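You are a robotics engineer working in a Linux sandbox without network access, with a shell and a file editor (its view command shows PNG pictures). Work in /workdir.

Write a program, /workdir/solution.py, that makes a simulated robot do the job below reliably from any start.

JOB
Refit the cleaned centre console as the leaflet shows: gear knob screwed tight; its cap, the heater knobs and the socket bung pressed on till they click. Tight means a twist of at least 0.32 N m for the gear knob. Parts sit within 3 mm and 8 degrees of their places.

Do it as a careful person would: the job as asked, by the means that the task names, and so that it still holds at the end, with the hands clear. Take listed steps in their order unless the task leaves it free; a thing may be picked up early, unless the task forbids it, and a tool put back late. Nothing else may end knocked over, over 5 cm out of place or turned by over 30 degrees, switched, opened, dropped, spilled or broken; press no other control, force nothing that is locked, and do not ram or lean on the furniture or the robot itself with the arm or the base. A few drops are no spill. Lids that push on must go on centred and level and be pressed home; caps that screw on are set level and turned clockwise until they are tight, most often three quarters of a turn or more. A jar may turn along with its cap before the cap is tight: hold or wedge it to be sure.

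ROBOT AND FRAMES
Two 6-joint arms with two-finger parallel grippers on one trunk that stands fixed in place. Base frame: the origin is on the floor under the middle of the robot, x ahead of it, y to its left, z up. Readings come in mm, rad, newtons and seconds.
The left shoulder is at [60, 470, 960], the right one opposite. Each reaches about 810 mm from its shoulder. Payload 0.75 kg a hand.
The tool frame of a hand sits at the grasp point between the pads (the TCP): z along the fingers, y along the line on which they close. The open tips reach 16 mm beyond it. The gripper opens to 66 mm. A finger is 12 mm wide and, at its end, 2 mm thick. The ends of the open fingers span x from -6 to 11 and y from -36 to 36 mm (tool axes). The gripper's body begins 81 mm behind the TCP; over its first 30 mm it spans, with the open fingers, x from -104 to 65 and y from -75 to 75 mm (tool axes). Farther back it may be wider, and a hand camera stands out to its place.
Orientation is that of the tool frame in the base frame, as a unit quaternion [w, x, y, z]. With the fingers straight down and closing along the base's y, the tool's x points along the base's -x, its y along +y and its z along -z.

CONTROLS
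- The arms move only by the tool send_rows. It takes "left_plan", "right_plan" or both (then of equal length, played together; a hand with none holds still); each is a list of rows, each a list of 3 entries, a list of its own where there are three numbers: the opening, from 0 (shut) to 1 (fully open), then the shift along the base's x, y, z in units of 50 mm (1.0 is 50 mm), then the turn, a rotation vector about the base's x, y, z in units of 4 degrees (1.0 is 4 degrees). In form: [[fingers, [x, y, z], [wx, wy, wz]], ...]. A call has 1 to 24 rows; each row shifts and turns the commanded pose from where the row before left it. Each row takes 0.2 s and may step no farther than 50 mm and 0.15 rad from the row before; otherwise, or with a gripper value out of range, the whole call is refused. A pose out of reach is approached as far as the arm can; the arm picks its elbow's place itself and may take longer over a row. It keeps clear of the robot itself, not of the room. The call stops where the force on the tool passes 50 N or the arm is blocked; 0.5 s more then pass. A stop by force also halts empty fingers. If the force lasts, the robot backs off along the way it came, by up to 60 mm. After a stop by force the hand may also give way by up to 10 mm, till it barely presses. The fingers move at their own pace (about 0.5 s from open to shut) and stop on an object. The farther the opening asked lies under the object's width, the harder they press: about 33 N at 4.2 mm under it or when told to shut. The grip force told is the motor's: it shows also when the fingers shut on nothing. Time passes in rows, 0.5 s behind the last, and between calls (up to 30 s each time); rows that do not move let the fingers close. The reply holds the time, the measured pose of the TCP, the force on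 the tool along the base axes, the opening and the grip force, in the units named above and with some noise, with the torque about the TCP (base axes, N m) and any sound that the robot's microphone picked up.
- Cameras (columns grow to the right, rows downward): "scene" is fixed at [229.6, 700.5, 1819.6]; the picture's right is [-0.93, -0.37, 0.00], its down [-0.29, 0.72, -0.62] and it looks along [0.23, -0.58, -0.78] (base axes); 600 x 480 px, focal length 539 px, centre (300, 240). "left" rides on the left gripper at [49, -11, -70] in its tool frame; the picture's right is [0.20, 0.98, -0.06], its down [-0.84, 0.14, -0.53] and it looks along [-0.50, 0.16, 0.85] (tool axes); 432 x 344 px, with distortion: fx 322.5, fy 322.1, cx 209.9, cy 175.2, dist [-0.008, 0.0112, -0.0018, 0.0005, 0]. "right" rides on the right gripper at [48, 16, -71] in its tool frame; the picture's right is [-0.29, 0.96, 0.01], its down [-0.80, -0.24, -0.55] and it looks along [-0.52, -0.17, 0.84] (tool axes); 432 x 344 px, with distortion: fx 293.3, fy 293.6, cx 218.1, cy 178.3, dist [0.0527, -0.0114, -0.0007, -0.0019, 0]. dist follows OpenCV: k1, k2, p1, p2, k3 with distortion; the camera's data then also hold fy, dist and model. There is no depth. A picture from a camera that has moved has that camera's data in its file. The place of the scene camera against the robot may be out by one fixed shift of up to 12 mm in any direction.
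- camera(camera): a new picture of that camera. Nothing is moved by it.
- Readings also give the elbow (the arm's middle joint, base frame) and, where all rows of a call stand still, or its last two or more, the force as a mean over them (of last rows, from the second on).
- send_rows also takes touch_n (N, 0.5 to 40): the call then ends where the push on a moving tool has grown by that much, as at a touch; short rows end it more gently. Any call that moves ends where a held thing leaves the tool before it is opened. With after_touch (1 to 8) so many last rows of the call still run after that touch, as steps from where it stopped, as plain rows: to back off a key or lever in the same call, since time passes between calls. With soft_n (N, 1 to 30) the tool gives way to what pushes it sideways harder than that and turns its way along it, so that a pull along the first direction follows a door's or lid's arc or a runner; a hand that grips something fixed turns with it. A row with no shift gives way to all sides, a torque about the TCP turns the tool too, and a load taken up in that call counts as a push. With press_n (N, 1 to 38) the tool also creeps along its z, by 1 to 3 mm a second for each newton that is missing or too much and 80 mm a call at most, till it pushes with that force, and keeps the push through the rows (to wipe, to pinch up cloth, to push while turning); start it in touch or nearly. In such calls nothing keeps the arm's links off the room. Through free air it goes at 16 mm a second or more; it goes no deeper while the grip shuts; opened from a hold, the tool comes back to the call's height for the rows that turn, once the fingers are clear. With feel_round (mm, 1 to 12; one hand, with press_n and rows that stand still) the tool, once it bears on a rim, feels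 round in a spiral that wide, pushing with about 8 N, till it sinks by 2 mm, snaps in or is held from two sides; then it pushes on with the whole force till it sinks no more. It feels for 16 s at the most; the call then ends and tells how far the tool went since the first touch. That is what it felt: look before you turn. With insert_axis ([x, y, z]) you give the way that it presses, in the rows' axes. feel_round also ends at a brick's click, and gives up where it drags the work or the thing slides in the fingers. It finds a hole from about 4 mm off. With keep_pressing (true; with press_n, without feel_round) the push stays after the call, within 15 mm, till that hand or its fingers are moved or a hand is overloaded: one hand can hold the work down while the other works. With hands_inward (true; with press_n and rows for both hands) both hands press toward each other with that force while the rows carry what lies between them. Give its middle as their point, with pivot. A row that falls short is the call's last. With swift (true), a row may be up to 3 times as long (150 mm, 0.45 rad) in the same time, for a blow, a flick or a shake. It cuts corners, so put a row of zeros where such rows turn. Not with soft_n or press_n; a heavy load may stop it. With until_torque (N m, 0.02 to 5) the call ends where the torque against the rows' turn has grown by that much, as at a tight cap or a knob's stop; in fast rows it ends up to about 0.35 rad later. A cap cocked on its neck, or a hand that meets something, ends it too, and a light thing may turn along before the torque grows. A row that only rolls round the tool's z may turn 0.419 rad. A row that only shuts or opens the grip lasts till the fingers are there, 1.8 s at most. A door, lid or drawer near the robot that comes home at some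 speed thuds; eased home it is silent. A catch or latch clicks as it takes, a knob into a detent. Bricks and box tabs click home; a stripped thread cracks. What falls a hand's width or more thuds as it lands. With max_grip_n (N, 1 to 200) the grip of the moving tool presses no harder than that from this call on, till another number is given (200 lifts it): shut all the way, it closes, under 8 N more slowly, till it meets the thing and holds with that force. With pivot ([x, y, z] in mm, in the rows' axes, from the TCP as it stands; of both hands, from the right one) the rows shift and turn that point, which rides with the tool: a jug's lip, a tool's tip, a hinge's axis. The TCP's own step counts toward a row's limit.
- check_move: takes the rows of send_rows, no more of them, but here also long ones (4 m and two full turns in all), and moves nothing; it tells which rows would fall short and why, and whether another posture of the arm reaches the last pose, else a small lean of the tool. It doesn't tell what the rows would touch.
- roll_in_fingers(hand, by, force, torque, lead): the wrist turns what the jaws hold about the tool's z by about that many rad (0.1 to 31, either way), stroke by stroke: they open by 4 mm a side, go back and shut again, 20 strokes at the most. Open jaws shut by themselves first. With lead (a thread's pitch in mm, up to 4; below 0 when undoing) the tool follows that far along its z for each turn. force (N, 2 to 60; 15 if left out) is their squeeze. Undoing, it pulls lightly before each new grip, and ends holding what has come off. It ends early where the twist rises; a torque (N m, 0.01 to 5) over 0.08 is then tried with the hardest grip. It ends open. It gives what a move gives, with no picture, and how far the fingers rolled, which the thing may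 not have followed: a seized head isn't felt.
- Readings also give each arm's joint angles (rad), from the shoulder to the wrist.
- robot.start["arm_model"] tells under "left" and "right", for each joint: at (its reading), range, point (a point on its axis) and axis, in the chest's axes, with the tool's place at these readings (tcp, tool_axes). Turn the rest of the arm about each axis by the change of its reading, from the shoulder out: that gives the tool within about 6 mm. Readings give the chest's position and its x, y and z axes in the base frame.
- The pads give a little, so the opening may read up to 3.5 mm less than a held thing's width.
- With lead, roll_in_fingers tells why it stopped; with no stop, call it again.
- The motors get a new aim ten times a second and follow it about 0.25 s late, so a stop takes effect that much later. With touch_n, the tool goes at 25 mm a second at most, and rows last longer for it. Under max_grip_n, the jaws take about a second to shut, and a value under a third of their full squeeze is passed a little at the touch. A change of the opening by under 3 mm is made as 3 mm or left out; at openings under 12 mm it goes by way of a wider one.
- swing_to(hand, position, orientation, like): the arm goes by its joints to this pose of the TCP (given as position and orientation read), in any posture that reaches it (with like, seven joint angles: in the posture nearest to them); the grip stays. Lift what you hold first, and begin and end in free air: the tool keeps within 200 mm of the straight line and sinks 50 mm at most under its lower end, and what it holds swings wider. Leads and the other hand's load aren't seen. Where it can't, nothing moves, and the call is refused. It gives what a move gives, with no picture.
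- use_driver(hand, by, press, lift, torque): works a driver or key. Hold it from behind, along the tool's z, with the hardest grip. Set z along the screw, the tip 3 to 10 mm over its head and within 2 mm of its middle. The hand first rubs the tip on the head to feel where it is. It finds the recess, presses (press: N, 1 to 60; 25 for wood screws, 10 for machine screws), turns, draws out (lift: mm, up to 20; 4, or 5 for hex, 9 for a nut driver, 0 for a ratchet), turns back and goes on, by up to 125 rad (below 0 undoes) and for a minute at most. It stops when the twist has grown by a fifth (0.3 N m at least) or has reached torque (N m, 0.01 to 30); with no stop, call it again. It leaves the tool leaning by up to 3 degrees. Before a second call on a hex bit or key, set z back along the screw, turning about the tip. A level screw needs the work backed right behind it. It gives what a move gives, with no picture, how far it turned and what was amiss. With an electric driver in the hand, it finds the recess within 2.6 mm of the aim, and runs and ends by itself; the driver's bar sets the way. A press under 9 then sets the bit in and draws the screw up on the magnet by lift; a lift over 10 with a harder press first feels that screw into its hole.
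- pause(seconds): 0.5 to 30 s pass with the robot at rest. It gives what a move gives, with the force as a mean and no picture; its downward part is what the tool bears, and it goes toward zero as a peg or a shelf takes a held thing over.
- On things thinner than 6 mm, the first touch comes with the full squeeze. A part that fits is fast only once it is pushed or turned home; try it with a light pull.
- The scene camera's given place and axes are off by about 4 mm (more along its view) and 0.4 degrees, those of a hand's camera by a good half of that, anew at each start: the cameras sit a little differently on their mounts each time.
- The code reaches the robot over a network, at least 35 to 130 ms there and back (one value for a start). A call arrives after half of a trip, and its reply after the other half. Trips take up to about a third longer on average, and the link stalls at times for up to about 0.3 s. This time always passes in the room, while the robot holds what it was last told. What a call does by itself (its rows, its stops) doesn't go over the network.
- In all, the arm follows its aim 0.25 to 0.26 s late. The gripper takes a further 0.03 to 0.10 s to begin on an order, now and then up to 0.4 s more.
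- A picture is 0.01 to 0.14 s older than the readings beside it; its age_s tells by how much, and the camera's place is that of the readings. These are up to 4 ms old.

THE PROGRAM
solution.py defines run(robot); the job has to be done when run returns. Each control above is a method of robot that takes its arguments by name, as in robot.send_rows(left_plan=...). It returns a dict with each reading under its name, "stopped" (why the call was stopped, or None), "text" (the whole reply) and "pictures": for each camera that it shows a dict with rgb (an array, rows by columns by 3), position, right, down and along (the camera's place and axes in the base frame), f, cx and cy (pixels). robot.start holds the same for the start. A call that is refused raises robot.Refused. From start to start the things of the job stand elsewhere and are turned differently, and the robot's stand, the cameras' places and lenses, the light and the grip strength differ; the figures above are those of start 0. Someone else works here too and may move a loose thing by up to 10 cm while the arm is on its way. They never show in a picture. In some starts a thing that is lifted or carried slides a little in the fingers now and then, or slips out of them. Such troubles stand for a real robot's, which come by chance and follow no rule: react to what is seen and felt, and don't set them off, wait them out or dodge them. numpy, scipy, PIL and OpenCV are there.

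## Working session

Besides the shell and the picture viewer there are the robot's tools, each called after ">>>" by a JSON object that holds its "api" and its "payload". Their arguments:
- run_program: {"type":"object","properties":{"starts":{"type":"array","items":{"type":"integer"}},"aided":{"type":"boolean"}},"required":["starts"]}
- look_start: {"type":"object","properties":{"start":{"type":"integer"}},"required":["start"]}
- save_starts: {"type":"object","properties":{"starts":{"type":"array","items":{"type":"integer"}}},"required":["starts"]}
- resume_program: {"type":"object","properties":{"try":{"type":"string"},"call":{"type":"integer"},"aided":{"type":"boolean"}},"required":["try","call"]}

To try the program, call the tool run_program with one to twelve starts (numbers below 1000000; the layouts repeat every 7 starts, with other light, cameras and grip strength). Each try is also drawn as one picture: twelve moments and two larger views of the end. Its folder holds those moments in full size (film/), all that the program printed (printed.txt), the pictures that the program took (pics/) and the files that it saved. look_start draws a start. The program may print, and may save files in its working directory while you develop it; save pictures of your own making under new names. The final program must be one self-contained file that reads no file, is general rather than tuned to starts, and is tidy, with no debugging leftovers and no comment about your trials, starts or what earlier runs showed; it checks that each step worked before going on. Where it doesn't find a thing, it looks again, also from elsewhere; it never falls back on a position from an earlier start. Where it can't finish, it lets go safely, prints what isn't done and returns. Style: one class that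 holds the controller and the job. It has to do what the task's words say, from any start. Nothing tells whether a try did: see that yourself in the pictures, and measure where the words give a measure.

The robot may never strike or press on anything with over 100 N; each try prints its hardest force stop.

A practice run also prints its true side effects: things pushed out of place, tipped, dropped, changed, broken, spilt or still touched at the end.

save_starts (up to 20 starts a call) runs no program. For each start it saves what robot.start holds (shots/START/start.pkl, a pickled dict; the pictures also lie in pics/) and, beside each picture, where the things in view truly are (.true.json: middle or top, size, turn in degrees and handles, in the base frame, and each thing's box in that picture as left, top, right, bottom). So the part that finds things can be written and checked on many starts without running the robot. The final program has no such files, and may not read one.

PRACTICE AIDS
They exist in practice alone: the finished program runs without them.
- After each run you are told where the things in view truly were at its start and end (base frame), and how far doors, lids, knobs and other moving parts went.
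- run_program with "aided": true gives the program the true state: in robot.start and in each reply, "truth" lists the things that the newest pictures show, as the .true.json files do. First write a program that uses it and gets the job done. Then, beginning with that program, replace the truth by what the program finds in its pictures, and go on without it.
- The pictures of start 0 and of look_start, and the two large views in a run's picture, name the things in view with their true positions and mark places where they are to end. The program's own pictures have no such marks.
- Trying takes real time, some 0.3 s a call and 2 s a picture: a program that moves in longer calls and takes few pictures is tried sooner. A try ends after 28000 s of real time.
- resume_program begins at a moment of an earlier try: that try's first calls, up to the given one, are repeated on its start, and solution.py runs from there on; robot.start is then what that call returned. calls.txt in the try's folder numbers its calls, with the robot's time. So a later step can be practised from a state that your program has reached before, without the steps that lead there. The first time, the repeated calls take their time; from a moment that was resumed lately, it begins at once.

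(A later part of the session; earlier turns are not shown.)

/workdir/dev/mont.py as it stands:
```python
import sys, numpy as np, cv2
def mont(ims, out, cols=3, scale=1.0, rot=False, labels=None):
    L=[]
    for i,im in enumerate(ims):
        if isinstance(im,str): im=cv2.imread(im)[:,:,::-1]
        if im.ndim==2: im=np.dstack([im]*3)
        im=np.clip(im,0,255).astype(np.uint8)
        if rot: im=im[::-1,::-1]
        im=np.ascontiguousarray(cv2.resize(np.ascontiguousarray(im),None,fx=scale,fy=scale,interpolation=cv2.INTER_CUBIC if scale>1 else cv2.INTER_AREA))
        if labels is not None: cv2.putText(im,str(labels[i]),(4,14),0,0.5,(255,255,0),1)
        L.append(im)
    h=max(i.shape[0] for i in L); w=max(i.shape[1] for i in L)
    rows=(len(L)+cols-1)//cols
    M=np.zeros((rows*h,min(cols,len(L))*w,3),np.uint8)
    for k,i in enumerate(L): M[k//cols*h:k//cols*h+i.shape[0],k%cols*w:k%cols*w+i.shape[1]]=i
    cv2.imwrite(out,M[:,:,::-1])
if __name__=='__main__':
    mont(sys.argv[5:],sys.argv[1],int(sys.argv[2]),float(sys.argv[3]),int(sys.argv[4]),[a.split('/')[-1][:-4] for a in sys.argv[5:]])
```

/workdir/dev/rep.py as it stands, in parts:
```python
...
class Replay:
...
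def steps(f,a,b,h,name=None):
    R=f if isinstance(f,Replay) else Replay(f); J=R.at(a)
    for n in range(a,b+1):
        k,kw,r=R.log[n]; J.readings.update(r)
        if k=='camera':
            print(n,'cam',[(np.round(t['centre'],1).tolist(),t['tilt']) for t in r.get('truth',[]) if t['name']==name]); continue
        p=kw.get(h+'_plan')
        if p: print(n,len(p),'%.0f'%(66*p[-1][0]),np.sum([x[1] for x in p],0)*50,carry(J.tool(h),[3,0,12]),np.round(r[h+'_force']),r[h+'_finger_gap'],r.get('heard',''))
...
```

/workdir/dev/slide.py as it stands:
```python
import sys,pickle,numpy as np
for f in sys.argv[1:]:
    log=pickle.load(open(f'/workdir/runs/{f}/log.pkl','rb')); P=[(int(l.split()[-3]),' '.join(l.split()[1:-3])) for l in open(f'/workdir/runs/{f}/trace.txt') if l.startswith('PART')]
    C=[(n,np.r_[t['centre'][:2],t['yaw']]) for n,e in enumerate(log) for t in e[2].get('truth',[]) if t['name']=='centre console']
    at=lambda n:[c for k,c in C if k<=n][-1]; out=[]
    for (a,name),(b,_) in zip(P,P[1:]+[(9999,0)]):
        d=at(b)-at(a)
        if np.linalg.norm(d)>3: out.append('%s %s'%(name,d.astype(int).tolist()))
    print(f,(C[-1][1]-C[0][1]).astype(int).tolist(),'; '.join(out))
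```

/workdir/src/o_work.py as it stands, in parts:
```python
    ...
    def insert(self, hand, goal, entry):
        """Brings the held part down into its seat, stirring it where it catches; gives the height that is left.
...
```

```bash
cd /workdir && sed -n '/PART knob cap/,$p' runs/034_start61/trace.txt | cut -c1-220 | head -70; echo ------; sed -n '/PART cup liner/,$p' runs/034_start62/trace.txt | cut -c1-220 | head -40; python dev/slide.py $(cd runs; ls -d 034_*); tail -3 runs/034_start58/trace.txt
```

```text
PART knob cap 1099 clock 1370.7
  route 1099 right lean 28 cost 3.2 entry 5.8 [497.5   9.5 887.4] 0.1s
    measure 1101 True [-2.5 -3.4 -0.6  0.  -0.   0. ] 0.79 0.55 0.45 seen 1.00 TRUE-est [ 4.3 -0.9 -0.2] tilt 0
    creep 1108 True 6 0.7 [-0.5  0.5 -0.2]
    hold 1111 False [-0.  0.  0.  0.  0.  0.] 0.28 0.26 0.27 0.26 0.39 0.35 seen 0.61 gap 0.0/29.1 TRUE-est [ 27.2  26.1 -22.9] tilt 0
  route 1115 right lean 28 cost 3.3 entry 5.8 [497.5   9.5 887.4] 0.1s
    measure 1117 False [0. 0. 0. 0. 0. 0.] 0.33 0.24 0.33 seen 1.00 TRUE-est [32.2 26.5  0.8] tilt 0
  SEARCH 1117 [ 723.6 -368.5  747.4]
    cand 1 knob cap 4999 0.80 0.42
  found 1119 [ 753.5 -342.7  748.1] tilt 0 TRUE-est [2.4 0.7 0.2] tilt 0
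  route 1119 right lean 36 cost 5.4 entry 5.8 [497.5   9.5 887.4] 1.9s
    measure 1121 True [-1.7 -1.  -0.7  0.  -0.   0. ] 0.79 0.50 0.80 seen 1.00 TRUE-est [ 3.3 -1.1  0.8] tilt 0
    creep 1127 True 5 0.6 [-0.1 -0.5 -0.1]
    hold 1130 True [-0.1 -0.1 -0.5 -0.   0.3  0. ] 0.70 0.79 0.79 seen 0.75 gap 28.1/29.1 TRUE-est [ 2.9 -1.1  1.7] tilt 0
    hold 1133 True [-0.1 -0.  -0.1  0.   0.3  0. ] 0.65 0.73 0.71 seen 0.73 gap 28.1/29.1 TRUE-est [ 1.9  1.8 -2.7] tilt 1
    console 1133 True [ 0.2  0.1 -0. ] sup 0.81 n 381 
    creep 1141 True 7 -0.8 [-0.1  0.1  0. ]
    sink 1143 2 left 7.2 [1.2 2.4] [7. 9. 4.]
      ! 1147  7 (right hand): the held thing left the tool; the commanded None
    insert 1147 left 7.0
    console 1151 True [-0.1 -0.1 -0. ] sup 0.77 n 489 
    inspect 1151 inf [-3.8 -0.1  9.6] lean 13 0.50 0.60 0.41 0.44 0.43 0.39 seen 1.00 TRUE-est [ 5.5  4.6 -2.5] tilt 25
  route 1151 left lean 24 cost 2.6 entry 5.8 [497.6   9.5 887.3] 0.2s
    measure 1156 False [0. 0. 0. 0. 0. 0.] 0.46 0.39 0.43 seen 1.00 TRUE-est [ 5.5  4.6 -2.5] tilt 25
  SEARCH 1156 [497.6  13.3 896.9]
    cand 1 knob cap 2810 0.38 0.32
    cand 5 knob cap 4724 0.29 0.27
    cand 27 knob cap 23877 0.69@[ 498 -208  807]/103 0.69@[ 466 -207  808]/106 0.69@[ 493 -208  808]/107
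  found 1225 [ 493.7 -201.8  810.2] tilt 95 TRUE-est [  8.9 225.6  91.9] tilt 25
  route 1225 right lean 54 cost 6.8 entry 0.0 [ 490.  -280.   748.5] 1.6s
    measure 1228 True [ 3.7  2.5  4.7 -3.4  7.6 -0. ] 0.78 0.80 0.75 0.51 0.48 0.49 seen 1.00 TRUE-est [  6.5 230.1  97. ] tilt 25
    creep 1240 True 11 -0.3 [-0.5  0.3  0.3]
    hold 1243 False [ 0. -0. -0.  0.  0.  0.] 0.53 0.33 0.56 0.00 0.00 0.00 seen 0.17 gap 0.0/29.1 TRUE-est [  7.1 230.9  77.9] tilt 25
  route 1247 right lean -30 cost 5.3 entry 0.0 [ 400.  -300.   748.5] 1.5s
    measure 1250 True [  -4.1   10.5   15.9    0.  -178.4   -5.2] 0.53 0.55 0.58 0.61 0.53 0.47 seen 1.00 TRUE-est [ -5.2 232.   91.8] tilt 25
  route 1250 right lean 54 cost 6.1 entry 0.0 [ 490.  -280.   748.5] 1.6s
    measure 1253 True [-7.3  9.1 13.8  1.7  5.9  0. ] 0.55 0.52 0.62 0.50 0.61 0.47 seen 1.00 TRUE-est [-15.1 217.8  95.2] tilt 25
NOTE noroute
------
PART cup liner 542 clock 706.7
  route 542 right lean 20 cost 3.1 entry 33.6 [ 599.7 -111.2  739.6] 0.4s
    measure 546 True [-0.3 -0.6 -0.2  0.   0.1  0. ] 0.94 0.47 0.94 seen 0.98 TRUE-est [ 0.8 -0.5  1.6] tilt 0
    creep 553 True 6 0.5 [ 0.1 -0.2 -0.1]
    hold 556 True [-0.3 -0.3  0.  -0.4 -0.1 -0. ] 0.90 0.91 0.62 seen 0.75 gap 32.7/32.5 TRUE-est [ 0.4 -0.1  0.9] tilt 0
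    hold 559 True [-0.1  0.  -0.1  0.1  0.1 -0. ] 0.89 0.89 0.65 seen 0.75 gap 33.1/32.5 TRUE-est [-1.1 -0.1  0.5] tilt 0
    console 559 True [-0.1  0.   0. ] sup 0.96 n 87 
    creep 567 True 7 -0.8 [0.2 0.3 0. ]
    sink 571 4 left 30.5 [1.1 0.8] [-14. -10.   6.]
    insert 573 left 29.9
    press 591 dz -27.5 [-3. -4. 36.]
    console 596 False [0. 0. 0.] sup 0.00 n 0 
    console 600 False [0. 0. 0.] sup 0.00 n 0 
    console 604 True [ 12.4 -21.3   0. ] sup 0.94 n 610 SLID
    inspect 604 inf [0. 0. 0.] lean 0 0.00 0.00 0.00 0.00 seen 0.00 TRUE-est [ 0.2 -0.5  2.5] tilt 3
  SEARCH 604 [617.  -95.7 739.8]
    cand 1 cup liner 5148 0.57@[ 597 -104  817]/155 0.47@[613 -95 818]/175 0.43@[615 -82 800]/87
    cand 5 cup liner 9910 0.49@[531 -40 799]/82 0.48@[612 -97 815]/158 0.44@[516   0 801]/101
    cand 24 cup liner 30784 0.61@[212 184 757]/81 0.49@[594 -82 799]/87 0.49@[252 190 758]/89
    cand 25 cup liner 31619 0.48@[ 579 -216  811]/84 0.44@[217 293 731]/0 0.44@[260 -90 757]/85
    cand 25 cup liner 31901 0.51@[437  78 813]/91 0.48@[442  81 810]/93 0.48@[257 -54 758]/82
034_start58 [7, 0, -1] 
034_start59 [-7, -1, 0] gear knob [-8, -1, 0]
034_start60 [3, 1, 0] 
034_start61 [1, 0, 0] 
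034_start62 [11, 11, 5] cup liner [11, 11, 5]
034_start63 [0, 0, 0] 
034_start64 [0, 0, 0] 
034_start65 [0, -1, 0] 
034_start66 [-3, 1, 0] gear knob [-3, 1, 0]
034_start67 [3, -1, 0] 
034_start68 [-1, -1, 0] 
034_start69 [-39, 14, -10] white switch [3, 1, 1]; cup liner [-45, 10, -10]; gear knob [3, 2, -1]
    press 1185 dz -1.8 [ 2.  4. 22.]
    console 1192 True [-0.1 -0.2 -0. ] sup 0.83 n 126 
    inspect 1192 0.7 [0.1 0.4 0.7] lean 0 0.72 0.49 0.93 0.93 0.93 0.91 seen 1.00 TRUE-est [-0.8  0.  -0. ] tilt 0
```

```bash
cd /workdir && cat > tmp/a61.py <<'E'
import sys; sys.path.insert(0,'dev')
from rep import *
np.set_printoptions(precision=1,suppress=True,linewidth=200)
R=Replay('034_start61')
steps(R,1099,1151,'right','knob cap')
ims=[cv2.imread(f'runs/034_start61/{n}.jpg') for n in ('o1101m','o1111h','o1121m','o1130h','o1133h','o1151i')]
cv2.imwrite('tmp/m.png',np.vstack([np.hstack(ims[:3]),np.hstack(ims[3:])]))
E
python tmp/a61.py
```

```text
1099 cam [([733.0, -366.0, 755.0], 0)]
1100 18 66 [ 194.8 -360.8 -118. ] [ 694.4 -378.2  801.9] [-5.  0.  3.] 65.8 
1101 cam [([733.0, -366.0, 755.0], 0)]
1102 3 43 [ 21.9  13.  -10.8] [ 715.1 -374.6  784.7] [-18.  -3.   2.] 42.7 
1103 1 43 [ 2.1  1.6 -5.6] [ 717.3 -373.3  780.3] [-19.  -3.   3.] 42.7 
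1104 1 43 [ 2.1  1.1 -5.6] [ 719.4 -371.1  773.6] [-19.  -3.   3.] 42.7 
1105 1 43 [ 2.8  0.  -5.4] [ 722.3 -370.5  767.6] [-20.  -2.   3.] 42.7 
1106 1 43 [ 1.9 -0.2 -3.3] [ 724.2 -370.3  764.9] [-20.  -2.   3.] 42.7 
1107 1 43 [ 0.7 -0.4 -1.7] [ 724.7 -370.6  763.3] [-21.  -3.   3.] 42.7 
1108 1 43 [ 0.7  0.1 -1.3] [ 724.6 -370.5  762.6] [-15.  -2.   3.] 42.7 
1109 3 0 [0. 0. 0.] [ 727.4 -368.7  764.3] [ 0. -0.  3.] 0.0 
1110 3 0 [ 5.7  4.  42.3] [ 730.8 -367.9  787. ] [17.  1. -5.] 0.0 
1111 cam [([759.0, -336.0, 755.0], 0)]
1112 3 0 [ -8.   -2.2 -45.8] [ 725.9 -368.2  763.2] [ 0. -0.  3.] 0.0 
1113 3 43 [0. 0. 0.] [ 725.  -368.7  758.7] [8. 1. 1.] 43.4 
1114 5 43 [-16.6  -1.7  51.6] [ 708.  -371.6  795.8] [20.  2. -4.] 43.4 
1115 4 66 [-14.8  -2.5   2.2] [ 693.5 -374.2  800.5] [19.  1. -5.] 66.0 
1116 3 66 [-1.3 -5.2 -2.4] [ 691.2 -371.8  798.4] [18.  3. -4.] 66.0 
1117 cam [([759.0, -336.0, 755.0], 0)]
1118 8 66 [-68.   30.4 128.7] [ 621.4 -356.7  927.6] [ 2.  0. -5.] 66.0 
1119 cam [([759.0, -336.0, 755.0], 0)]
1120 9 66 [  89.8   -9.2 -149.9] [ 717.7 -347.3  793.9] [2. 3. 4.] 66.0 
1121 cam [([759.0, -336.0, 755.0], 0)]
1122 3 43 [24.3 11.8 -6.2] [ 738.3 -343.   780.1] [-19.  -4.   3.] 43.0 
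1123 1 43 [ 3.8  0.4 -4.6] [ 742.4 -342.4  776.1] [-20.  -3.   3.] 43.0 
1124 1 43 [ 3.4  0.4 -5. ] [ 745.7 -341.6  769.1] [-20.  -3.   4.] 43.0 
1125 1 43 [ 4.   0.4 -4.5] [ 749.8 -340.9  766. ] [-21.  -4.   3.] 43.0 
1126 1 43 [ 1.7  0.  -2.8] [ 751.4 -340.6  763.5] [-23.  -4.   3.] 43.0 
1127 1 43 [ 0.7 -0.2 -1.4] [ 752.2 -341.4  761.8] [-17.  -4.   3.] 43.0 
1128 3 0 [0. 0. 0.] [ 752.3 -341.2  761.7] [-22.  -4.   4.] 28.1 
1129 2 0 [ 0.2  2.5 33.5] [ 752.8 -341.7  779.3] [20.  3. -6.] 28.1 
1130 cam [([759.0, -337.0, 773.0], 0)]
1131 23 0 [-263.6  349.9  146.6] [499.    9.5 932.5] [14. 14. -1.] 28.1 
1132 2 0 [ -0.5  -0.  -30.3] [498.8   9.8 922.8] [2. 1. 4.] 28.1 
1133 cam [([502.0, 16.0, 912.0], 1)]
1134 1 0 [-0.9  0.2 13.6] [497.6   8.9 916.4] [14. 13. -1.] 28.1 
1135 1 0 [-0.2  0.5 -3.3] [497.4   9.6 916.6] [11. 10.  0.] 28.1 
1136 1 0 [ 0.   0.  -3.6] [496.5  10.  914.1] [8. 9. 0.] 28.1 
1137 1 0 [ 0.4 -0.2 -2. ] [496.5  10.5 914.2] [7. 8. 0.] 28.1 
1138 1 0 [ 0.4 -0.5 -2.2] [496.4  10.6 912.8] [ 8. 10.  1.] 28.1 
1139 1 0 [ 0.5 -0.6 -1.5] [497.    8.3 909.3] [10.  9.  0.] 28.1 
1140 1 0 [0.1 0.8 0.6] [497.1   8.2 909.2] [ 9.  9. -0.] 28.1 
1141 1 0 [0.  0.9 0.5] [497.    9.7 909.8] [6. 8. 0.] 28.1 
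1142 1 0 [ 0.   0.  -3.5] [497.5  10.8 909.7] [8. 8. 2.] 28.1 
1143 1 0 [-0.2 -0.6 -4. ] [498.2  11.8 909.4] [7. 9. 4.] 28.1 
1144 9 0 [-0.  0. -0.] [496.4  10.1 909.4] [-1. -2.  0.] 27.6 
1145 9 0 [-0.  0.  0.] [496.1  11.3 909.8] [ 7. 10.  4.] 27.6 
1146 9 0 [-0. -0. -0.] [495.3  12.  910.1] [1. 2. 2.] 27.6 
1147 9 0 [ 0.  0. -0.] [490.1   8.6 909.2] [-2. -4. -1.] 0.0 
1148 3 43 [0. 0. 0.] [489.4   8.4 908.9] [-6. -8. -2.] 42.7 
1149 4 43 [-20.6 -13.4  54.4] [474.8  -2.8 958.5] [12. 12. -0.] 42.7 
1150 6 66 [-11.4 -10.3  -9. ] [462.3 -13.4 950.7] [10. 11.  0.] 65.8 
1151 cam [([503.0, 21.0, 901.0], 25)]
```

View /workdir/tmp/m.png

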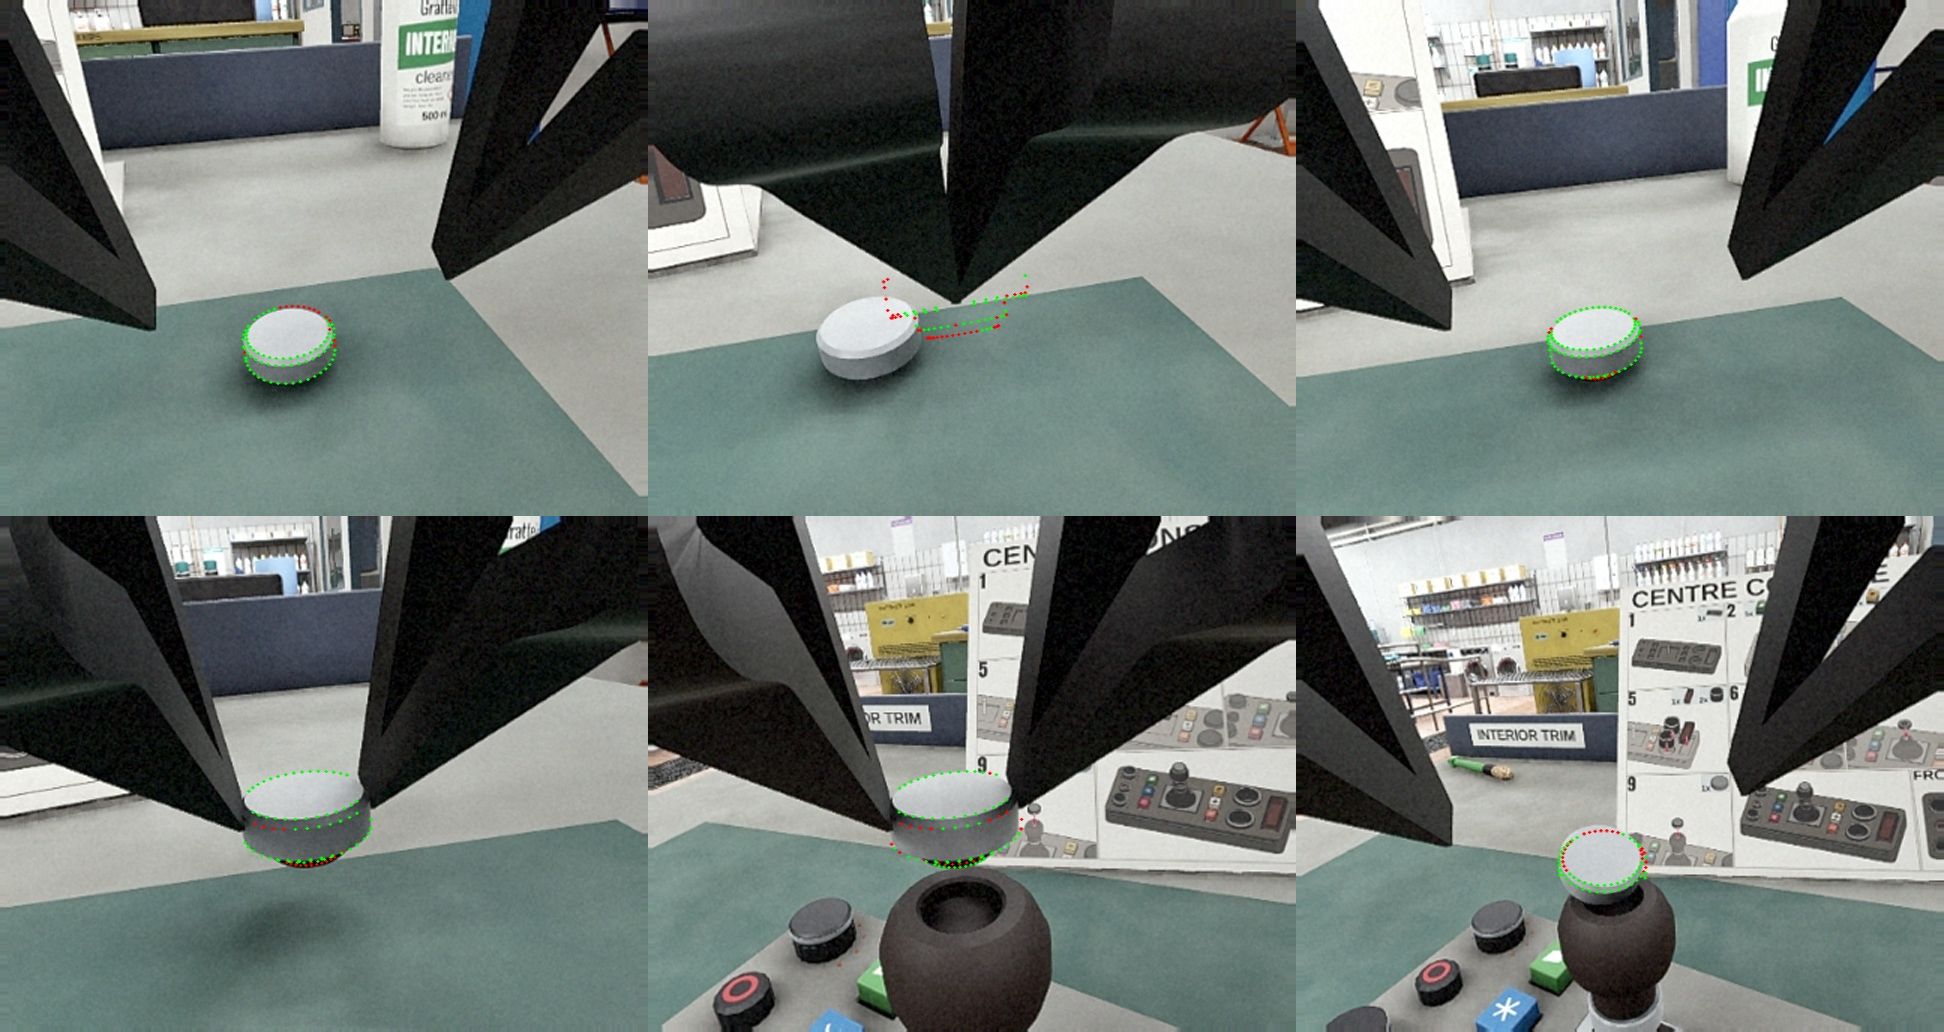

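```bash
cd /workdir && for r in 029 031 034; do for d in runs/${r}_*; do echo -n "$(basename $d) "; sed -n '/PART knob cap/,$p' $d/trace.txt | awk '/route/&&!r{r=1; printf "%s%s ", $3,$5} /measure/&&!m{m=1; match($0,/TRUE-est.*\]/); printf "m%s ", substr($0,RSTART+8,RLENGTH-8)} /hold/&&h<2{h++; match($0,/gap.*\]/); printf "%s ", substr($0,RSTART,RLENGTH)} /sink/&&!s{s=1; printf "left %s", $5} END{print ""}' | sed 's/TRUE-est//g'; done; done; diff <(grep -A4 '^KNOB_CAP' tmp/src_v6/d_things.py) <(grep -A4 '^KNOB_CAP' src/d_things.py)
```

```text
029_start26 right28 m [ 6.1  0.3 -0.5] gap 28.1/29.1  [2.4 0.7 2.9] gap 28.1/29.1  [ 0.5  0.6 -1.1] left 4.8
029_start27 right28 m [ 2.6  3.8 -0.3] gap 27.3/27.9  [1.3 3.9 0.1] gap 27.3/27.9  [-0.1  0.4 -0.2] left 1.4
029_start29 right28 m [-0.4  0.9 -1.2] gap 28.9/29.5  [-1.3  0.4 -0.8] gap 28.9/29.5  [-0.7 -0.3 -1.2] left 1.8
029_start31 right28 m [-0.6  1.   0.2] gap 27.5/28.5  [-0.2  0.4  0.3] gap 27.5/28.5  [-0.5 -0.4 -0.2] left 1.2
029_start32 right36 m [-3.7 -4.6  2.1] gap 28.6/29.0  [-1.4 -1.4 -1. ] gap 28.6/29.0  [-0.5 -2.1  1.7] left 2.2
029_start34 right32 m [-0.5  1.7 -0.3] gap 27.4/28.0  [-0.5  1.2 -0.6] gap 27.4/28.0  [-1.2  0.1 -1.4] left 1.7
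029_start35 right28 m [ 1.8  1.8 -0.6] gap 31.7/32.5  [ 0.9  2.1 -0.1] gap 31.7/32.5  [-1.2  0.2  1.1] left 0.6
029_start36 right28 m [-2.2 -0.9 -0.2] gap 28.8/29.6  [-2.  -1.5 -0.7] gap 28.8/29.6  [ 0.   0.1 -0.3] left 1.5
029_start37 right32 m [-2.5 -1.9  1.2] gap 31.0/31.8  [-2.7 -1.6  0.2] gap 31.0/31.8  [-2.4 -0.2 -0.3] left 1.9
029_start38 right28 m [-0.9 -0.4  0.3] gap 27.8/28.4  [-0.6 -0.9  0.4] gap 27.8/28.4  [-0.3 -0.7 -0.5] left 1.8
029_start39  
029_start40 
031_start39 right36 m [-4.3 -2.7  0.7] gap 28.6/29.1  [-2.3 -0.3 -1.6] gap 28.6/29.1  [-0.2 -0.9 -0.4] left 1.2
031_start40 right28 m [ 0.7 -2.4  0.2] gap 28.5/29.1  [ 1.1 -2.7  0.5] gap 28.5/29.1  [ 2.6  2.4 -2.5] left 7.5
031_start41 right32 m [-2.7  0.2 -0.5] gap 27.4/27.9  [-3.3 -0.2 -0.6] gap 27.4/27.9  [-0.8 -0.8  0.3] left 1.7
031_start42 right28 m [ 1.   1.5 -0.1] gap 31.7/32.4  [0.2 1.1 0.3] gap 31.7/32.4  [-0.4 -0.5  0.5] left 3.9
031_start43 right28 m [-2.3 -0.7 -0.4] gap 28.8/29.5  [-2.  -1.5 -1.1] gap 28.8/29.5  [ 0.6 -0.2 -0.6] left 1.6
031_start44 
031_start45 right28 m [-1.5  1.5  0.8] gap 27.7/28.4  [-1.3  2.1  0.7] gap 27.7/28.4  [-1.5  0.2  0.8] left 5.1
031_start46 right32 m [-0.9 -1.2  1.9] gap 28.5/29.0  [ 1.4  1.5 -1.4] gap 28.5/29.0  [-0.1 -1.   0.2] left 3.5
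031_start47 right28 m [ 1.2 -2.7  1.2] gap 28.4/29.1  [-0.4 -1.9  3.4] gap 28.4/29.1  [ 0.9  1.1 -0.4] left 4.0
031_start48 right28 m [-1.3  0.9 -0.4] gap 27.4/27.9  [-1.5  1.4  0.3] gap 27.4/27.9  [ 0.3 -0.3 -0.5] left 3.9
031_start49 right28 m [-2.4 -0.   0.1] gap 31.6/32.4  [-1.8 -0.9 -0.2] gap 31.6/32.4  [ 0.8 -0.3 -0.2] left 4.7
031_start50 right28 m [ 2.4  2.4 -0.8] gap 28.8/29.5  [ 2.3  1.5 -1.7] gap 28.8/29.5  [ 0.1  0.3 -1.5] left 5.2
034_start58 right36 m [-0.4  0.2  1.1] gap 31.0/31.8  [-0.6 -0.3  0.1] gap 31.0/31.8  [-1.2  0.4 -1.1] left 1.7
034_start59 right28 m [-0.2 -0.1  0.6] gap 27.7/28.4  [ 0.3 -0.6  0.4] gap 27.7/28.4  [ 0.4 -0.4 -0.1] left 4.0
034_start60 right32 m [-2.6 -2.   1.1] gap 28.5/29.0  [-0.8 -0.3 -2.5] gap 28.5/29.0  [-0.3 -1.9 -0.6] left 4.3
034_start61 right28 m [ 4.3 -0.9 -0.2] gap 0.0/29.1  [ 27.2  26.1 -22.9] gap 28.1/29.1  [ 2.9 -1.1  1.7] left 7.2
034_start62 
034_start63 right28 m [-1.3  0.1 -0.7] gap 31.7/32.4  [-1.6  0.1 -0.4] gap 31.5/32.4  [ 0.8 -0.2 -0.3] left 4.8
034_start64 right28 m [-2.9 -0.8 -0.1] gap 28.8/29.5  [-3.2 -1.  -0.5] gap 28.6/29.5  [ 1.2  1.4 -1.5] left 1.8
034_start65 right32 m [ 0.  -0.4  1.1] gap 31.1/31.8  [-0.2 -0.2  0.8] gap 31.1/31.8  [-0.1  0.1 -0.6] left 4.0
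034_start66 right28 m [-2.  -0.7 -0.1] gap 27.8/28.4  [-1.9 -1.1  0.2] gap 27.6/28.4  [-0.3 -0.2  0.2] left 1.7
034_start67 right32 m [-4.1 -1.2 -0.6] gap 28.5/29.0  [-4.1 -1.1 -1.3] gap 28.5/29.0  [-1.3 -1.2  1.6] left 0.2
034_start68 right28 m [ 2.4 -1.9  0.9] gap 28.4/29.1  [-0.1 -1.2  2.7] gap 28.4/29.1  [ 1.  -0.4 -0.5] left 4.3
034_start69 right28 m [0.6 2.6 0. ] gap 27.4/28.0  [1.  2.5 0.3] gap 27.4/28.0  [-0.4 -1.  -0.5] left 1.8
2,3c2,3
<     make_solid(0, 0, (0, 0, MID), (7.1, 0, MID), (10, 2.9, MID), (10, 5.5, MID), (15, 5.5, MID), (15.5, 6, MID),
<                (15.5, 13.4, LIGHT), (14.1, 15.1, LIGHT), (0, 15.1, LIGHT))],
---
>     make_solid(0, 0, (0, 0, DARK), (8, 0, DARK), (10, 2, DARK), (10, 5.5, MID), (15, 5.5, MID), (15.5, 6, MID),
>                (15.5, 13.4, LIGHT), (14.1, 15, LIGHT), (8, 15.1, LIGHT), (0, 15.1, LIGHT))],
```

```bash
cd /workdir && cat src/b_shapes.py src/c_vision.py
```

```text
# ---------------------------------------------------------------- outlines
# An edge row holds a point, its tangent, the brighter side (1: left of the tangent, -1: right, 0: either;
# doubled: the redder side) and a weight. Loops run anticlockwise seen from above, so their left is their inside.

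def edge_rows(points, tangents, bright=0, weight=1.0):
    rows = np.empty((len(points), 8))
    rows[:, :3], rows[:, 3:6], rows[:, 6], rows[:, 7] = points, tangents, bright, weight
    return rows


def line(start, end, pitch=2.0, **style):
    start, end = np.array(start, float), np.array(end, float)
    count = max(2, round(norm(end - start) / pitch))
    return edge_rows(start + np.outer((np.arange(count) + 0.5) / count, end - start), unit(end - start), **style)


def polygon(corners, pitch, **style):
    return np.vstack([line((*start, 0), (*end, 0), pitch, **style) for start, end in zip(corners, corners[1:] + corners[:1])])


def circle(x, y, z, radius, count=40, **style):
    angle = (np.arange(count) + 0.5) * 2 * np.pi / count
    c, s = np.cos(angle), np.sin(angle)
    return edge_rows(np.column_stack([x + radius * c, y + radius * s, 0 * c + z]), np.column_stack([-s, c, 0 * c]), **style)


def oblong(x, y, z, half_x, half_y, corner=0.0, pitch=2.0, **style):
    """A rectangle whose corners are rounded or, if they are small, left out."""
    a, b = half_x - corner, half_y - corner
    ends = (((half_x, -b), (half_x, b)), ((a, half_y), (-a, half_y)), ((-half_x, b), (-half_x, -b)), ((-a, -half_y), (a, -half_y)))
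    rows = [line((*start, 0), (*end, 0), pitch, **style) for start, end in ends]
    if corner > 3:
        arcs = circle(0, 0, 0, corner, 4 * max(1, round(1.5 * corner / pitch)), **style)
        arcs[:, :2] += np.sign(arcs[:, :2]) * [a, b]
        rows.append(arcs)
    rows = np.vstack(rows)
    rows[:, :3] += x, y, z
    return rows


def outward(loop):
    return np.column_stack([loop[:, 4], -loop[:, 3], np.zeros(len(loop))])


def slant(loop, eye):
    """For each point of a level loop, how far the eye is outside it for each mm that it is above."""
    sight = eye - loop[:, :3]
    return (sight * outward(loop)).sum(1) / np.maximum(sight[:, 2], 1e-3)


def rod_sides(x, y, low, high, radius, eye, **style):
    """The two sides of an upright cylinder as seen from the eye."""
    towards = np.arctan2(eye[1] - y, eye[0] - x)
    half = np.arccos(min(radius / max(np.hypot(eye[0] - x, eye[1] - y), 1e-6), 1))
    (x0, y0), (x1, y1) = ((x + radius * np.cos(a), y + radius * np.sin(a)) for a in (towards + half, towards - half))
    return np.vstack([line((x0, y0, low), (x0, y0, high), **style), line((x1, y1, high), (x1, y1, low), **style)])


def finger_outline(gap):
    """The outline of both fingers in the tool's frame, as the hand's camera sees it."""
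    lines = (((-14.5, 3.46, -20), (-3.15, 0.33, 12)), ((-0.95, -0.07, 16), (5.25, -0.07, 16)),
             ((8.66, 3.25, 13), (13.53, 13.74, -11)))
    return np.vstack([line(*((x, side * (gap / 2 + y), z) for x, y, z in ends), pitch=1.2, bright=side)
                      for side in (-1, 1) for ends in lines])


def finger_hulls(gap):
    """Convex pieces in the tool's frame that cover the fingers and their feet."""
    finger = [(-1.73, 0, 16), (8.05, 0, 16), (8.05, 1.95, 16), (-1.73, 1.95, 16), (-31, 8, -66), (-31, 38, -66),
              (19, 5.2, -38), (19, 25.6, -38), (19, 8, -66), (19, 38, -66)]
    foot = [(x, y, z) for x, z in ((14, -28), (22, -33), (26, -43), (26, -62), (0, -62)) for y in (6.5, 30)]
    return [(np.array(piece, float) + [0, gap / 2, 0]) * [1, side, 1] for side in (-1, 1) for piece in (finger, foot)]


def make_solid(half_x, half_y, *profile, count=10):
    """A profile of (radius, height, shade of the next face) swept round a rectangle, which may be a point.

    The profile runs outward along the bottom, up the outside and inward over the top; count: points to a side.
    """
    table = np.array(profile, float)
    corners, shade = table[:, :2], table[:-1, 2]
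    run = unit(np.diff(corners, axis=0))
    ring = oblong(0, 0, 0, 1, 1, 0.1, 1.8 / count) if half_x else circle(0, 0, 0, 0, 4 * count)
    ring[:, :2] *= half_x, half_y
    section = np.zeros((260, 260), np.uint8)
    cv2.fillPoly(section, [np.rint((np.where(corners == 0, [-2, 0], corners) + 2) * 64).astype(np.int32)], 1, shift=4)
    return Record(core=np.array([half_x, half_y], float), corners=corners, shade=shade, ring=ring,
                  normals=np.column_stack([run[:, 1], -run[:, 0]]), section=cv2.erode(section, np.ones((3, 3))))


def swept(solid, corners):
    """Points all round a solid for each (radius, height)."""
    return solid.ring[:, :3] + corners[:, None, :1] * outward(solid.ring) + corners[:, None, 1:] * UP


def pierces(solid, points, directions):
    """Whether rays from points pass through a solid."""
    path = points[:, None] + np.geomspace(0.8, 70, 22)[:, None] * directions[:, None]
    radius = norm(np.maximum(np.abs(path[..., :2]) - solid.core, 0), axis=-1)
    cell = np.clip(np.rint((np.stack([path[..., 2], radius]) + 2) * 4), 0, 259).astype(int)
    return solid.section[cell[0], cell[1]].any(1)


def solid_rings(solid, eye):
    """The level edges of a solid that show from the eye: rims, creases and changes of shade."""
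    points = swept(solid, solid.corners[1:-1])
    sight = unit(eye - points)
    sight = np.stack([(sight * outward(solid.ring)).sum(-1), sight[..., 2]], -1)
    lower, upper = solid.normals[:-1, None], solid.normals[1:, None]
    lower_shows, upper_shows = (sight * lower).sum(-1), (sight * upper).sum(-1)
    bend = np.arctan2(lower[..., 0] * upper[..., 1] - lower[..., 1] * upper[..., 0], (lower * upper).sum(-1))
    step = np.diff(solid.shade)[:, None]
    rim = (lower_shows * upper_shows < 0) & (bend > 0)
    both = np.minimum(lower_shows, upper_shows) > 0.12
    painted = both & (np.abs(step) > 0.2)
    crease = both & ~painted & (np.abs(bend) > 40 * DEG)
    rows = np.empty(points.shape[:2] + (8,))
    rows[..., :3], rows[..., 3:6] = points, solid.ring[:, 3:6]
    rows[..., 6] = np.sign(np.where(rim, upper_shows, np.where(painted, step, (upper - lower)[..., 1] * eye[2])))
    rows[..., 7] = np.where(crease, 0.3 * np.abs(bend), 1.0)
    shade = np.where(upper_shows > 0, solid.shade[1:, None], solid.shade[:-1, None])
    return rows[painted | crease], rows[rim], shade[rim]


def solid_sides(solid, eye):
    """The outline of a solid's flanks, with the solid to the left, and their shades."""
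    rows, shades = [np.empty((0, 8))], []
    for low, high, (out, up), shade in zip(solid.corners, solid.corners[1:], solid.normals, solid.shade):
        if out < 0.3 or high[1] - low[1] < 3:
            continue
        for signs in ((1, 1), (-1, 1), (-1, -1), (1, -1)) if solid.core[0] else ((0, 0),):
            x, y = solid.core * signs
            cosine = (low[0] - up * (eye[2] - low[1]) / out) / max(np.hypot(eye[0] - x, eye[1] - y), 1e-6)
            for side in (1, -1) if abs(cosine) < 1 else ():
                angle = np.arctan2(eye[1] - y, eye[0] - x) + side * np.arccos(cosine)
                c, s = np.cos(angle), np.sin(angle)
                if c * signs[0] >= 0 and s * signs[1] >= 0:
                    rows.append(line(*((x + r * c, y + r * s, z) for r, z in (low, high)[::side]), pitch=2.5))
                    shades += [shade] * len(rows[-1])
    return np.vstack(rows), shades


def solids_outline(solids, eye):
    """All edges of a part that show from the eye."""
    rows = []
    for solid in solids:
        inner, rims, rim_shades = solid_rings(solid, eye)
        sides, side_shades = solid_sides(solid, eye)
        outer, shades = np.vstack([rims, sides]), np.concatenate([rim_shades, side_shades])
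        backed = pierces(solid, outer[:, :3], unit(outer[:, :3] - eye))
        outer[:, 6] *= np.select([backed, shades == DARK, shades == BROWN], [1, -1, 2])
        outer[:, 7] *= np.where(backed & (shades < MID), 0.4, 1)
        rows += [inner, outer]
    rows = np.vstack(rows)
    sight = unit(eye - rows[:, :3])
    return rows[~np.any([pierces(solid, rows[:, :3], sight) for solid in solids], axis=0)]


# ---------------------------------------------------------------- pictures and edge fitting

def make_view(picture):
    """A picture freed of its lens's distortion, with its stated pose and a mask of the pixels that may be used."""
    left, _, right = np.linalg.svd(np.array([picture["right"], picture["down"], picture["along"]], float).T)
    pose = shift(*picture["position"])
    pose[:3, :3] = left @ right
    focal = np.array([picture["f"], picture.get("fy", picture["f"])], float)
    centre = np.array([picture["cx"], picture["cy"]], float) - 0.5
    matrix = np.array([[focal[0], 0, centre[0]], [0, focal[1], centre[1]], [0, 0, 1]])
    rgb = np.asarray(picture["rgb"], np.float32)
    source = cv2.initUndistortRectifyMap(matrix, np.array(picture.get("dist", np.zeros(5)), float), None, matrix,
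                                         rgb.shape[1::-1], cv2.CV_32FC1)
    free = cv2.remap(np.ones(rgb.shape[:2], np.uint8), *source, cv2.INTER_NEAREST)
    rgb = np.clip(cv2.remap(rgb, *source, cv2.INTER_CUBIC, borderMode=cv2.BORDER_REPLICATE), 0, 255)
    return Record(rgb=rgb.astype(np.uint8), soft=cv2.GaussianBlur(rgb, (0, 0), 0.7), stated=pose, pose=pose, focal=focal,
                  centre=centre, free=cv2.erode(free, np.ones((5, 5)), borderValue=0), slopes={}, range=np.inf)


def project(view, points):
    """Pixels of points given in the camera's frame; those behind it land far outside."""
    return np.clip(points[..., :2] / np.maximum(points[..., 2:], 1e-3) * view.focal + view.centre, -2e4, 2e4)


def rays(view, pixels):
    """Unit lines of sight of pixels, in the camera's frame."""
    return unit(np.pad((np.array(pixels) - view.centre) / view.focal, ((0, 0), (0, 1)), constant_values=1))


def sample(image, pixels):
    """Values of an image between its pixels."""
    flat = np.asarray(pixels, np.float32).reshape(-1, 2)
    padded = np.zeros((-(-max(len(flat), 1) // 512) * 512, 2), np.float32)
    padded[:len(flat)] = flat
    values = cv2.remap(image, padded.reshape(-1, 512, 2), None, cv2.INTER_LINEAR, borderMode=cv2.BORDER_REPLICATE)
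    return values.reshape(len(padded), -1)[:len(flat)].reshape(np.shape(pixels)[:-1] + image.shape[2:])


def cells(view, pixels):
    """Rows and columns of pixels; those outside the picture go to its border."""
    return tuple(np.clip(pixels[..., 1 - axis] + 0.5, 0, view.free.shape[axis] - 1).astype(int) for axis in (0, 1))


def usable(view, pixels, free=None):
    """Which pixels lie in the picture and are not masked."""
    return (view.free if free is None else free)[cells(view, pixels)] > 0


def blot(view, mask, points, margin, value=0):
    """Paints the hull of points (camera frame), widened by a margin in pixels, into a mask."""
    points = points[points[:, 2] > 3]
    if len(points) > 2:
        hull = cv2.convexHull(np.rint(project(view, points)).astype(np.int32))
        cv2.fillConvexPoly(mask, hull, value)
        if margin >= 1:
            cv2.polylines(mask, [hull], True, value, int(2 * margin))


def edge_pixels(view, pose, edges):
    """Pixels and picture normals of edges: rows of point, tangent, bright side and weight."""
    points = carry(pose, edges[:, :3])
    pixels = project(view, points)
    along = unit(project(view, points + 0.05 * edges[:, 3:6] @ pose[:3, :3].T) - pixels)
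    pixels[points[:, 2] < 10] = -1e4
    return pixels, np.column_stack([along[:, 1], -along[:, 0]])


def edge_candidates(view, pixels, normals, bright, reach):
    """Offsets along each normal of the three clearest steps in colour, and how clear they are (0 to 1)."""
    pitch = 0.5 if reach < 6 else 1.0
    offsets = np.arange(-reach - 2 * pitch, reach + 2.1 * pitch, pitch)
    line = pixels[:, None] + offsets[:, None] * normals[:, None]
    side = 1.3 * normals[:, None, ::-1] * [1, -1]
    profile = (sample(view.soft, line) + sample(view.soft, line + side) + sample(view.soft, line - side)) / 3
    slope = (profile[:, 2:] - profile[:, :-2]) / (2 * pitch)
    slope = np.where(np.abs(bright)[:, None, None] > 1, slope[..., :1] - slope[..., 1:2], slope)
    size = np.sqrt((slope ** 2).mean(-1))
    size[slope.sum(-1) * bright[:, None] < 0] = 0
    before, middle, after = size[:, :-2], size[:, 1:-1], size[:, 2:]
    contrast = np.maximum(middle - 1.0, 0) / (profile[:, 2:-2].mean(-1) + 60)
    clear = np.where((middle >= before) & (middle > after), contrast / (contrast + 0.025), 0)
    where = offsets[2:-2] + pitch * np.clip(0.5 * (before - after) / np.minimum(before - 2 * middle + after, -1e-6), -1, 1)
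    best = np.argsort(-clear, axis=1)[:, :3]
    return np.take_along_axis(where, best, 1), np.take_along_axis(clear, best, 1)


def fit_edges(view, outline, pose, covariance, reaches=(6, 3, 2), expected=None, free=None):
    """Moves a model (pose: in the camera's frame) onto the picture's edges.

    outline(eye) gives its edges as seen from a point. The covariance, in the model's frame, holds
    it near the expected pose. Gives the pose, what the picture tells about it (info), how much of
    the outline was in view (seen) and the share of that which lies on edges (support).
    """
    expected = pose if expected is None else expected
    stiffness = np.linalg.inv(covariance + np.diag([1e-4] * 3 + [1e-8] * 3))
    result = Record(pose=pose, info=np.zeros((6, 6)), support=0.0, seen=0.0, count=0, strain=0.0)
    for reach in reaches:
        every = outline(inverse(pose)[:3, 3])
        pixels, normals = edge_pixels(view, pose, every)
        keep = usable(view, pixels, free)
        if keep.sum() < 8:
            return result
        edges, pixels, normals = every[keep], pixels[keep], normals[keep]
        where, clear = edge_candidates(view, pixels, normals, edges[:, 6], reach)
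        rank = clear * (clear / np.maximum(clear[:, :1], 1e-6)) ** 2
        index = np.arange(len(edges))
        for width in np.maximum(reach * np.array([0.7, 0.45, 0.3, 0.2]), 0.6):
            points = carry(pose, edges[:, :3])
            misses = where - ((project(view, points) - pixels) * normals).sum(1)[:, None]
            votes = rank / (1 + (misses / width) ** 2) ** 2
            pick = votes.argmax(1)
            miss, weight = misses[index, pick], votes[index, pick] * edges[:, 7] * 0.5
            across = normals * view.focal / points[:, 2:]
            pull = np.column_stack([across, -(across * points[:, :2]).sum(1) / points[:, 2]]) @ pose[:3, :3]
            jacobian = np.hstack([pull, np.cross(edges[:, :3], pull)])
            info = jacobian.T @ (jacobian * weight[:, None])
            away = as_step(inverse(expected) @ pose)
            pose = pose @ as_pose(np.linalg.solve(info + stiffness, jacobian.T @ (weight * miss) - stiffness @ away))
    on_edge = np.minimum(clear[index, pick] / 0.3, 1) * np.exp(-0.5 * (miss / 1.2) ** 2)
    return Record(pose=pose, info=info, support=float(np.average(on_edge, weights=edges[:, 7])),
                  seen=edges[:, 7].sum() / every[:, 7].sum(), count=on_edge.sum(),
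                  strain=np.sqrt(away @ stiffness @ away), edges=edges, miss=miss, on_edge=on_edge)


def slope_maps(view, width):
    """For eight directions, how near (percent) each pixel is to an edge that gets brighter that way; then for either way."""
    if width not in view.slopes:
        dx, dy = (cv2.Sobel(view.soft, cv2.CV_32F, *order, scale=1 / 8) for order in ((1, 0), (0, 1)))
        channel = (dx ** 2 + dy ** 2).argmax(-1)[..., None]
        size = np.sqrt((dx ** 2 + dy ** 2).mean(-1))
        angle = np.arctan2(np.take_along_axis(dy, channel, 2), np.take_along_axis(dx, channel, 2))[..., 0]
        contrast = np.maximum(size - 1.5, 0) / (view.soft.mean(-1) + 60)
        clear = contrast / (contrast + 0.02) * view.free
        disc = cv2.getStructuringElement(cv2.MORPH_ELLIPSE, (2 * width - 1,) * 2)
        maps = np.array([cv2.GaussianBlur(cv2.dilate(clear * np.maximum(np.cos(angle - k * np.pi / 4), 0) ** 4, disc),
                                          (0, 0), 0.5 * width) for k in range(8)], np.float32)
        either = np.maximum(maps, np.roll(maps, 4, 0))
        crossing = 0.5 * np.roll(either, 2, 0)
        view.slopes[width] = np.rint(100 * np.concatenate([maps - crossing, either - crossing])).astype(np.int8)
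    return view.slopes[width]


def match_edges(view, pixels, normals, edges, width, free=None):
    """For each row of pixels that the edges may have: how well they lie on the picture's, and how much of them is in view."""
    facing = normals * np.where(edges[:, 6:7] < 0, -1, 1)
    layer = np.rint(np.arctan2(facing[:, 1], facing[:, 0]) * 4 / np.pi).astype(int) % 8 + 8 * (np.abs(edges[:, 6]) != 1)
    rows, columns = cells(view, pixels)
    shown, weight = (view.free if free is None else free)[rows, columns], edges[:, 7] / edges[:, 7].sum()
    return (slope_maps(view, width)[layer, rows, columns] * shown) @ weight / 100, shown @ weight


def remembered(outline):
    """An outline that is worked out only once for all eyes in about the same direction."""
    cached = functools.cache(lambda direction: outline(400 * unit(np.array(direction))))
    return lambda eye: cached(tuple(np.rint(8 * unit(eye))))


def sweep(views, outline, rests, places, width):
    """How well a model matches the views at each of many places, in each of its rests (poses at the origin)."""
    total, seen = np.zeros((2, len(rests), len(places)))
    tiles, outline = places[:, 0] // 120 + 100 * (places[:, 1] // 120), remembered(outline)
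    for view in views:
        points = carry(inverse(view.pose), places)
        shown = usable(view, project(view, points)) & (norm(points, axis=1) < view.range)
        for tile, (index, rest) in itertools.product(np.unique(tiles[shown]), enumerate(rests)):
            inside = np.flatnonzero(shown & (tiles == tile))
            pose = inverse(view.pose) @ shift(*places[inside].mean(0)) @ rest
            edges, sharpness = outline(inverse(pose)[:3, 3]), min(view.focal[0] / norm(pose[:3, 3]), 1)
            edges = edges[::1 + len(edges) // 80]
            pixels = project(view, carry(rest, edges[:, :3]) @ view.pose[:3, :3] + points[inside, None])
            match, share = match_edges(view, pixels, edge_pixels(view, pose, edges)[1], edges, width)
            total[index, inside] += sharpness * match
            seen[index, inside] += sharpness * share
    return total / (seen + 0.15)


def best_places(views, outline, rests, places, width, count):
    """The few poses, well apart, at which a model matches the views best."""
    scores = sweep(views, outline, rests, places, width)
    poses = []
    for _ in range(count):
        rest, place = np.unravel_index(scores.argmax(), scores.shape)
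        poses.append(shift(*places[place]) @ rests[rest])
        scores[:, norm(places - places[place], axis=1) < 18] = -1
    return poses


def search_edges(view, outline, poses, radius, count=3, free=None):
    """Slides the outlines of some poses over the picture; gives the best few, swung about the camera to match."""
    width = 2 if radius < 25 else 3
    steps = np.arange(-(radius // width), radius // width + 1) * width
    shifts = np.array([s for s in itertools.product(steps, steps) if np.hypot(*s) <= radius], float)
    size = np.array(view.free.shape[::-1])
    found = []
    for pose in poses:
        edges = outline(inverse(pose)[:3, 3])
        pixels, normals = edge_pixels(view, pose, edges)
        near = np.flatnonzero(((pixels > -radius) & (pixels < size + radius)).all(1))
        if len(near) < 8:
            continue
        near = near[::1 + len(near) // 250]
        match, shown = match_edges(view, pixels[near] + shifts[:, None], normals[near], edges[near], width, free)
        scores = match - 0.2 * shown
        middle = np.clip(np.median(pixels[near], axis=0), 0, size)
        for _ in range(count):
            best = scores.argmax()
            old, new = rays(view, [middle, middle + shifts[best]])
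            found.append((scores[best], as_pose([0, 0, 0, *np.cross(old, new)]) @ pose))
            scores[norm(shifts - shifts[best], axis=1) < 3 * width] = -1
    return [pose for _, pose in sorted(found, key=lambda item: -item[0])[:count]]


def best_fit(view, outline, poses, covariance, radius, count=2, free=None, reaches=(8, 5, 3, 2)):
    """The best fit within a radius (pixels) of some poses, of which the first is the expected one."""
    starts = search_edges(view, outline, poses, radius, count, free) or poses[:1]
    return max((fit_edges(view, outline, start, covariance, reaches, poses[0], free) for start in starts),
               key=lambda fit: fit.count * fit.support)


def settled(view, pose, height):
    """A pose moved along the line of sight to a height, and how much larger the thing is if it stands there."""
    sight = pose[:3, 3] - view.pose[:3, 3]
    gain = (height - view.pose[2, 3]) / sight[2]
    return shift(*(gain - 1) * sight) @ pose, gain


def margins(view, places, masks):
    """For each mask, how many mm it reaches round each place; nought for those out of view."""
    points = carry(inverse(view.pose), places)
    where, size = cells(view, project(view, points)), points[:, 2] / view.focal[0] * (norm(points, axis=1) < view.range)
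    return np.array([cv2.distanceTransform(mask * view.free, cv2.DIST_L2, 3)[where] * size for mask in masks])


def busy(views, places, radius):
    """Which places show in some view, and in all of these have crossing edges within a radius."""
    shown, plain = np.zeros((2, len(places)), bool)
    for view in views:
        free, *calm = margins(view, places, [True, *(slope_maps(view, 2)[8:12] < 20)])
        shown |= free > 0
        plain |= np.maximum(calm[:2], calm[2:]).min(0) > radius
    return shown & ~plain


def tint(colours):
    """Hue as a complex number, whose length falls short of one only for nearly grey colours."""
    chroma = colours @ np.exp(2j * np.pi / 3 * np.arange(3))
    return chroma / np.maximum(np.abs(chroma), 0.22 * colours.max(-1) + 1e-6)


def colour_order(colours):
    """The indices of six colours in the order white, red, orange, yellow, green, blue."""
    colours = np.array(colours, float)
    white = (colours.min(1) ** 2 / colours.max(1)).argmax()
    hue = (np.angle(tint(colours / colours[white])) + 60 * DEG) % (2 * np.pi)
    hue[white] = -1
    return np.argsort(hue)
```

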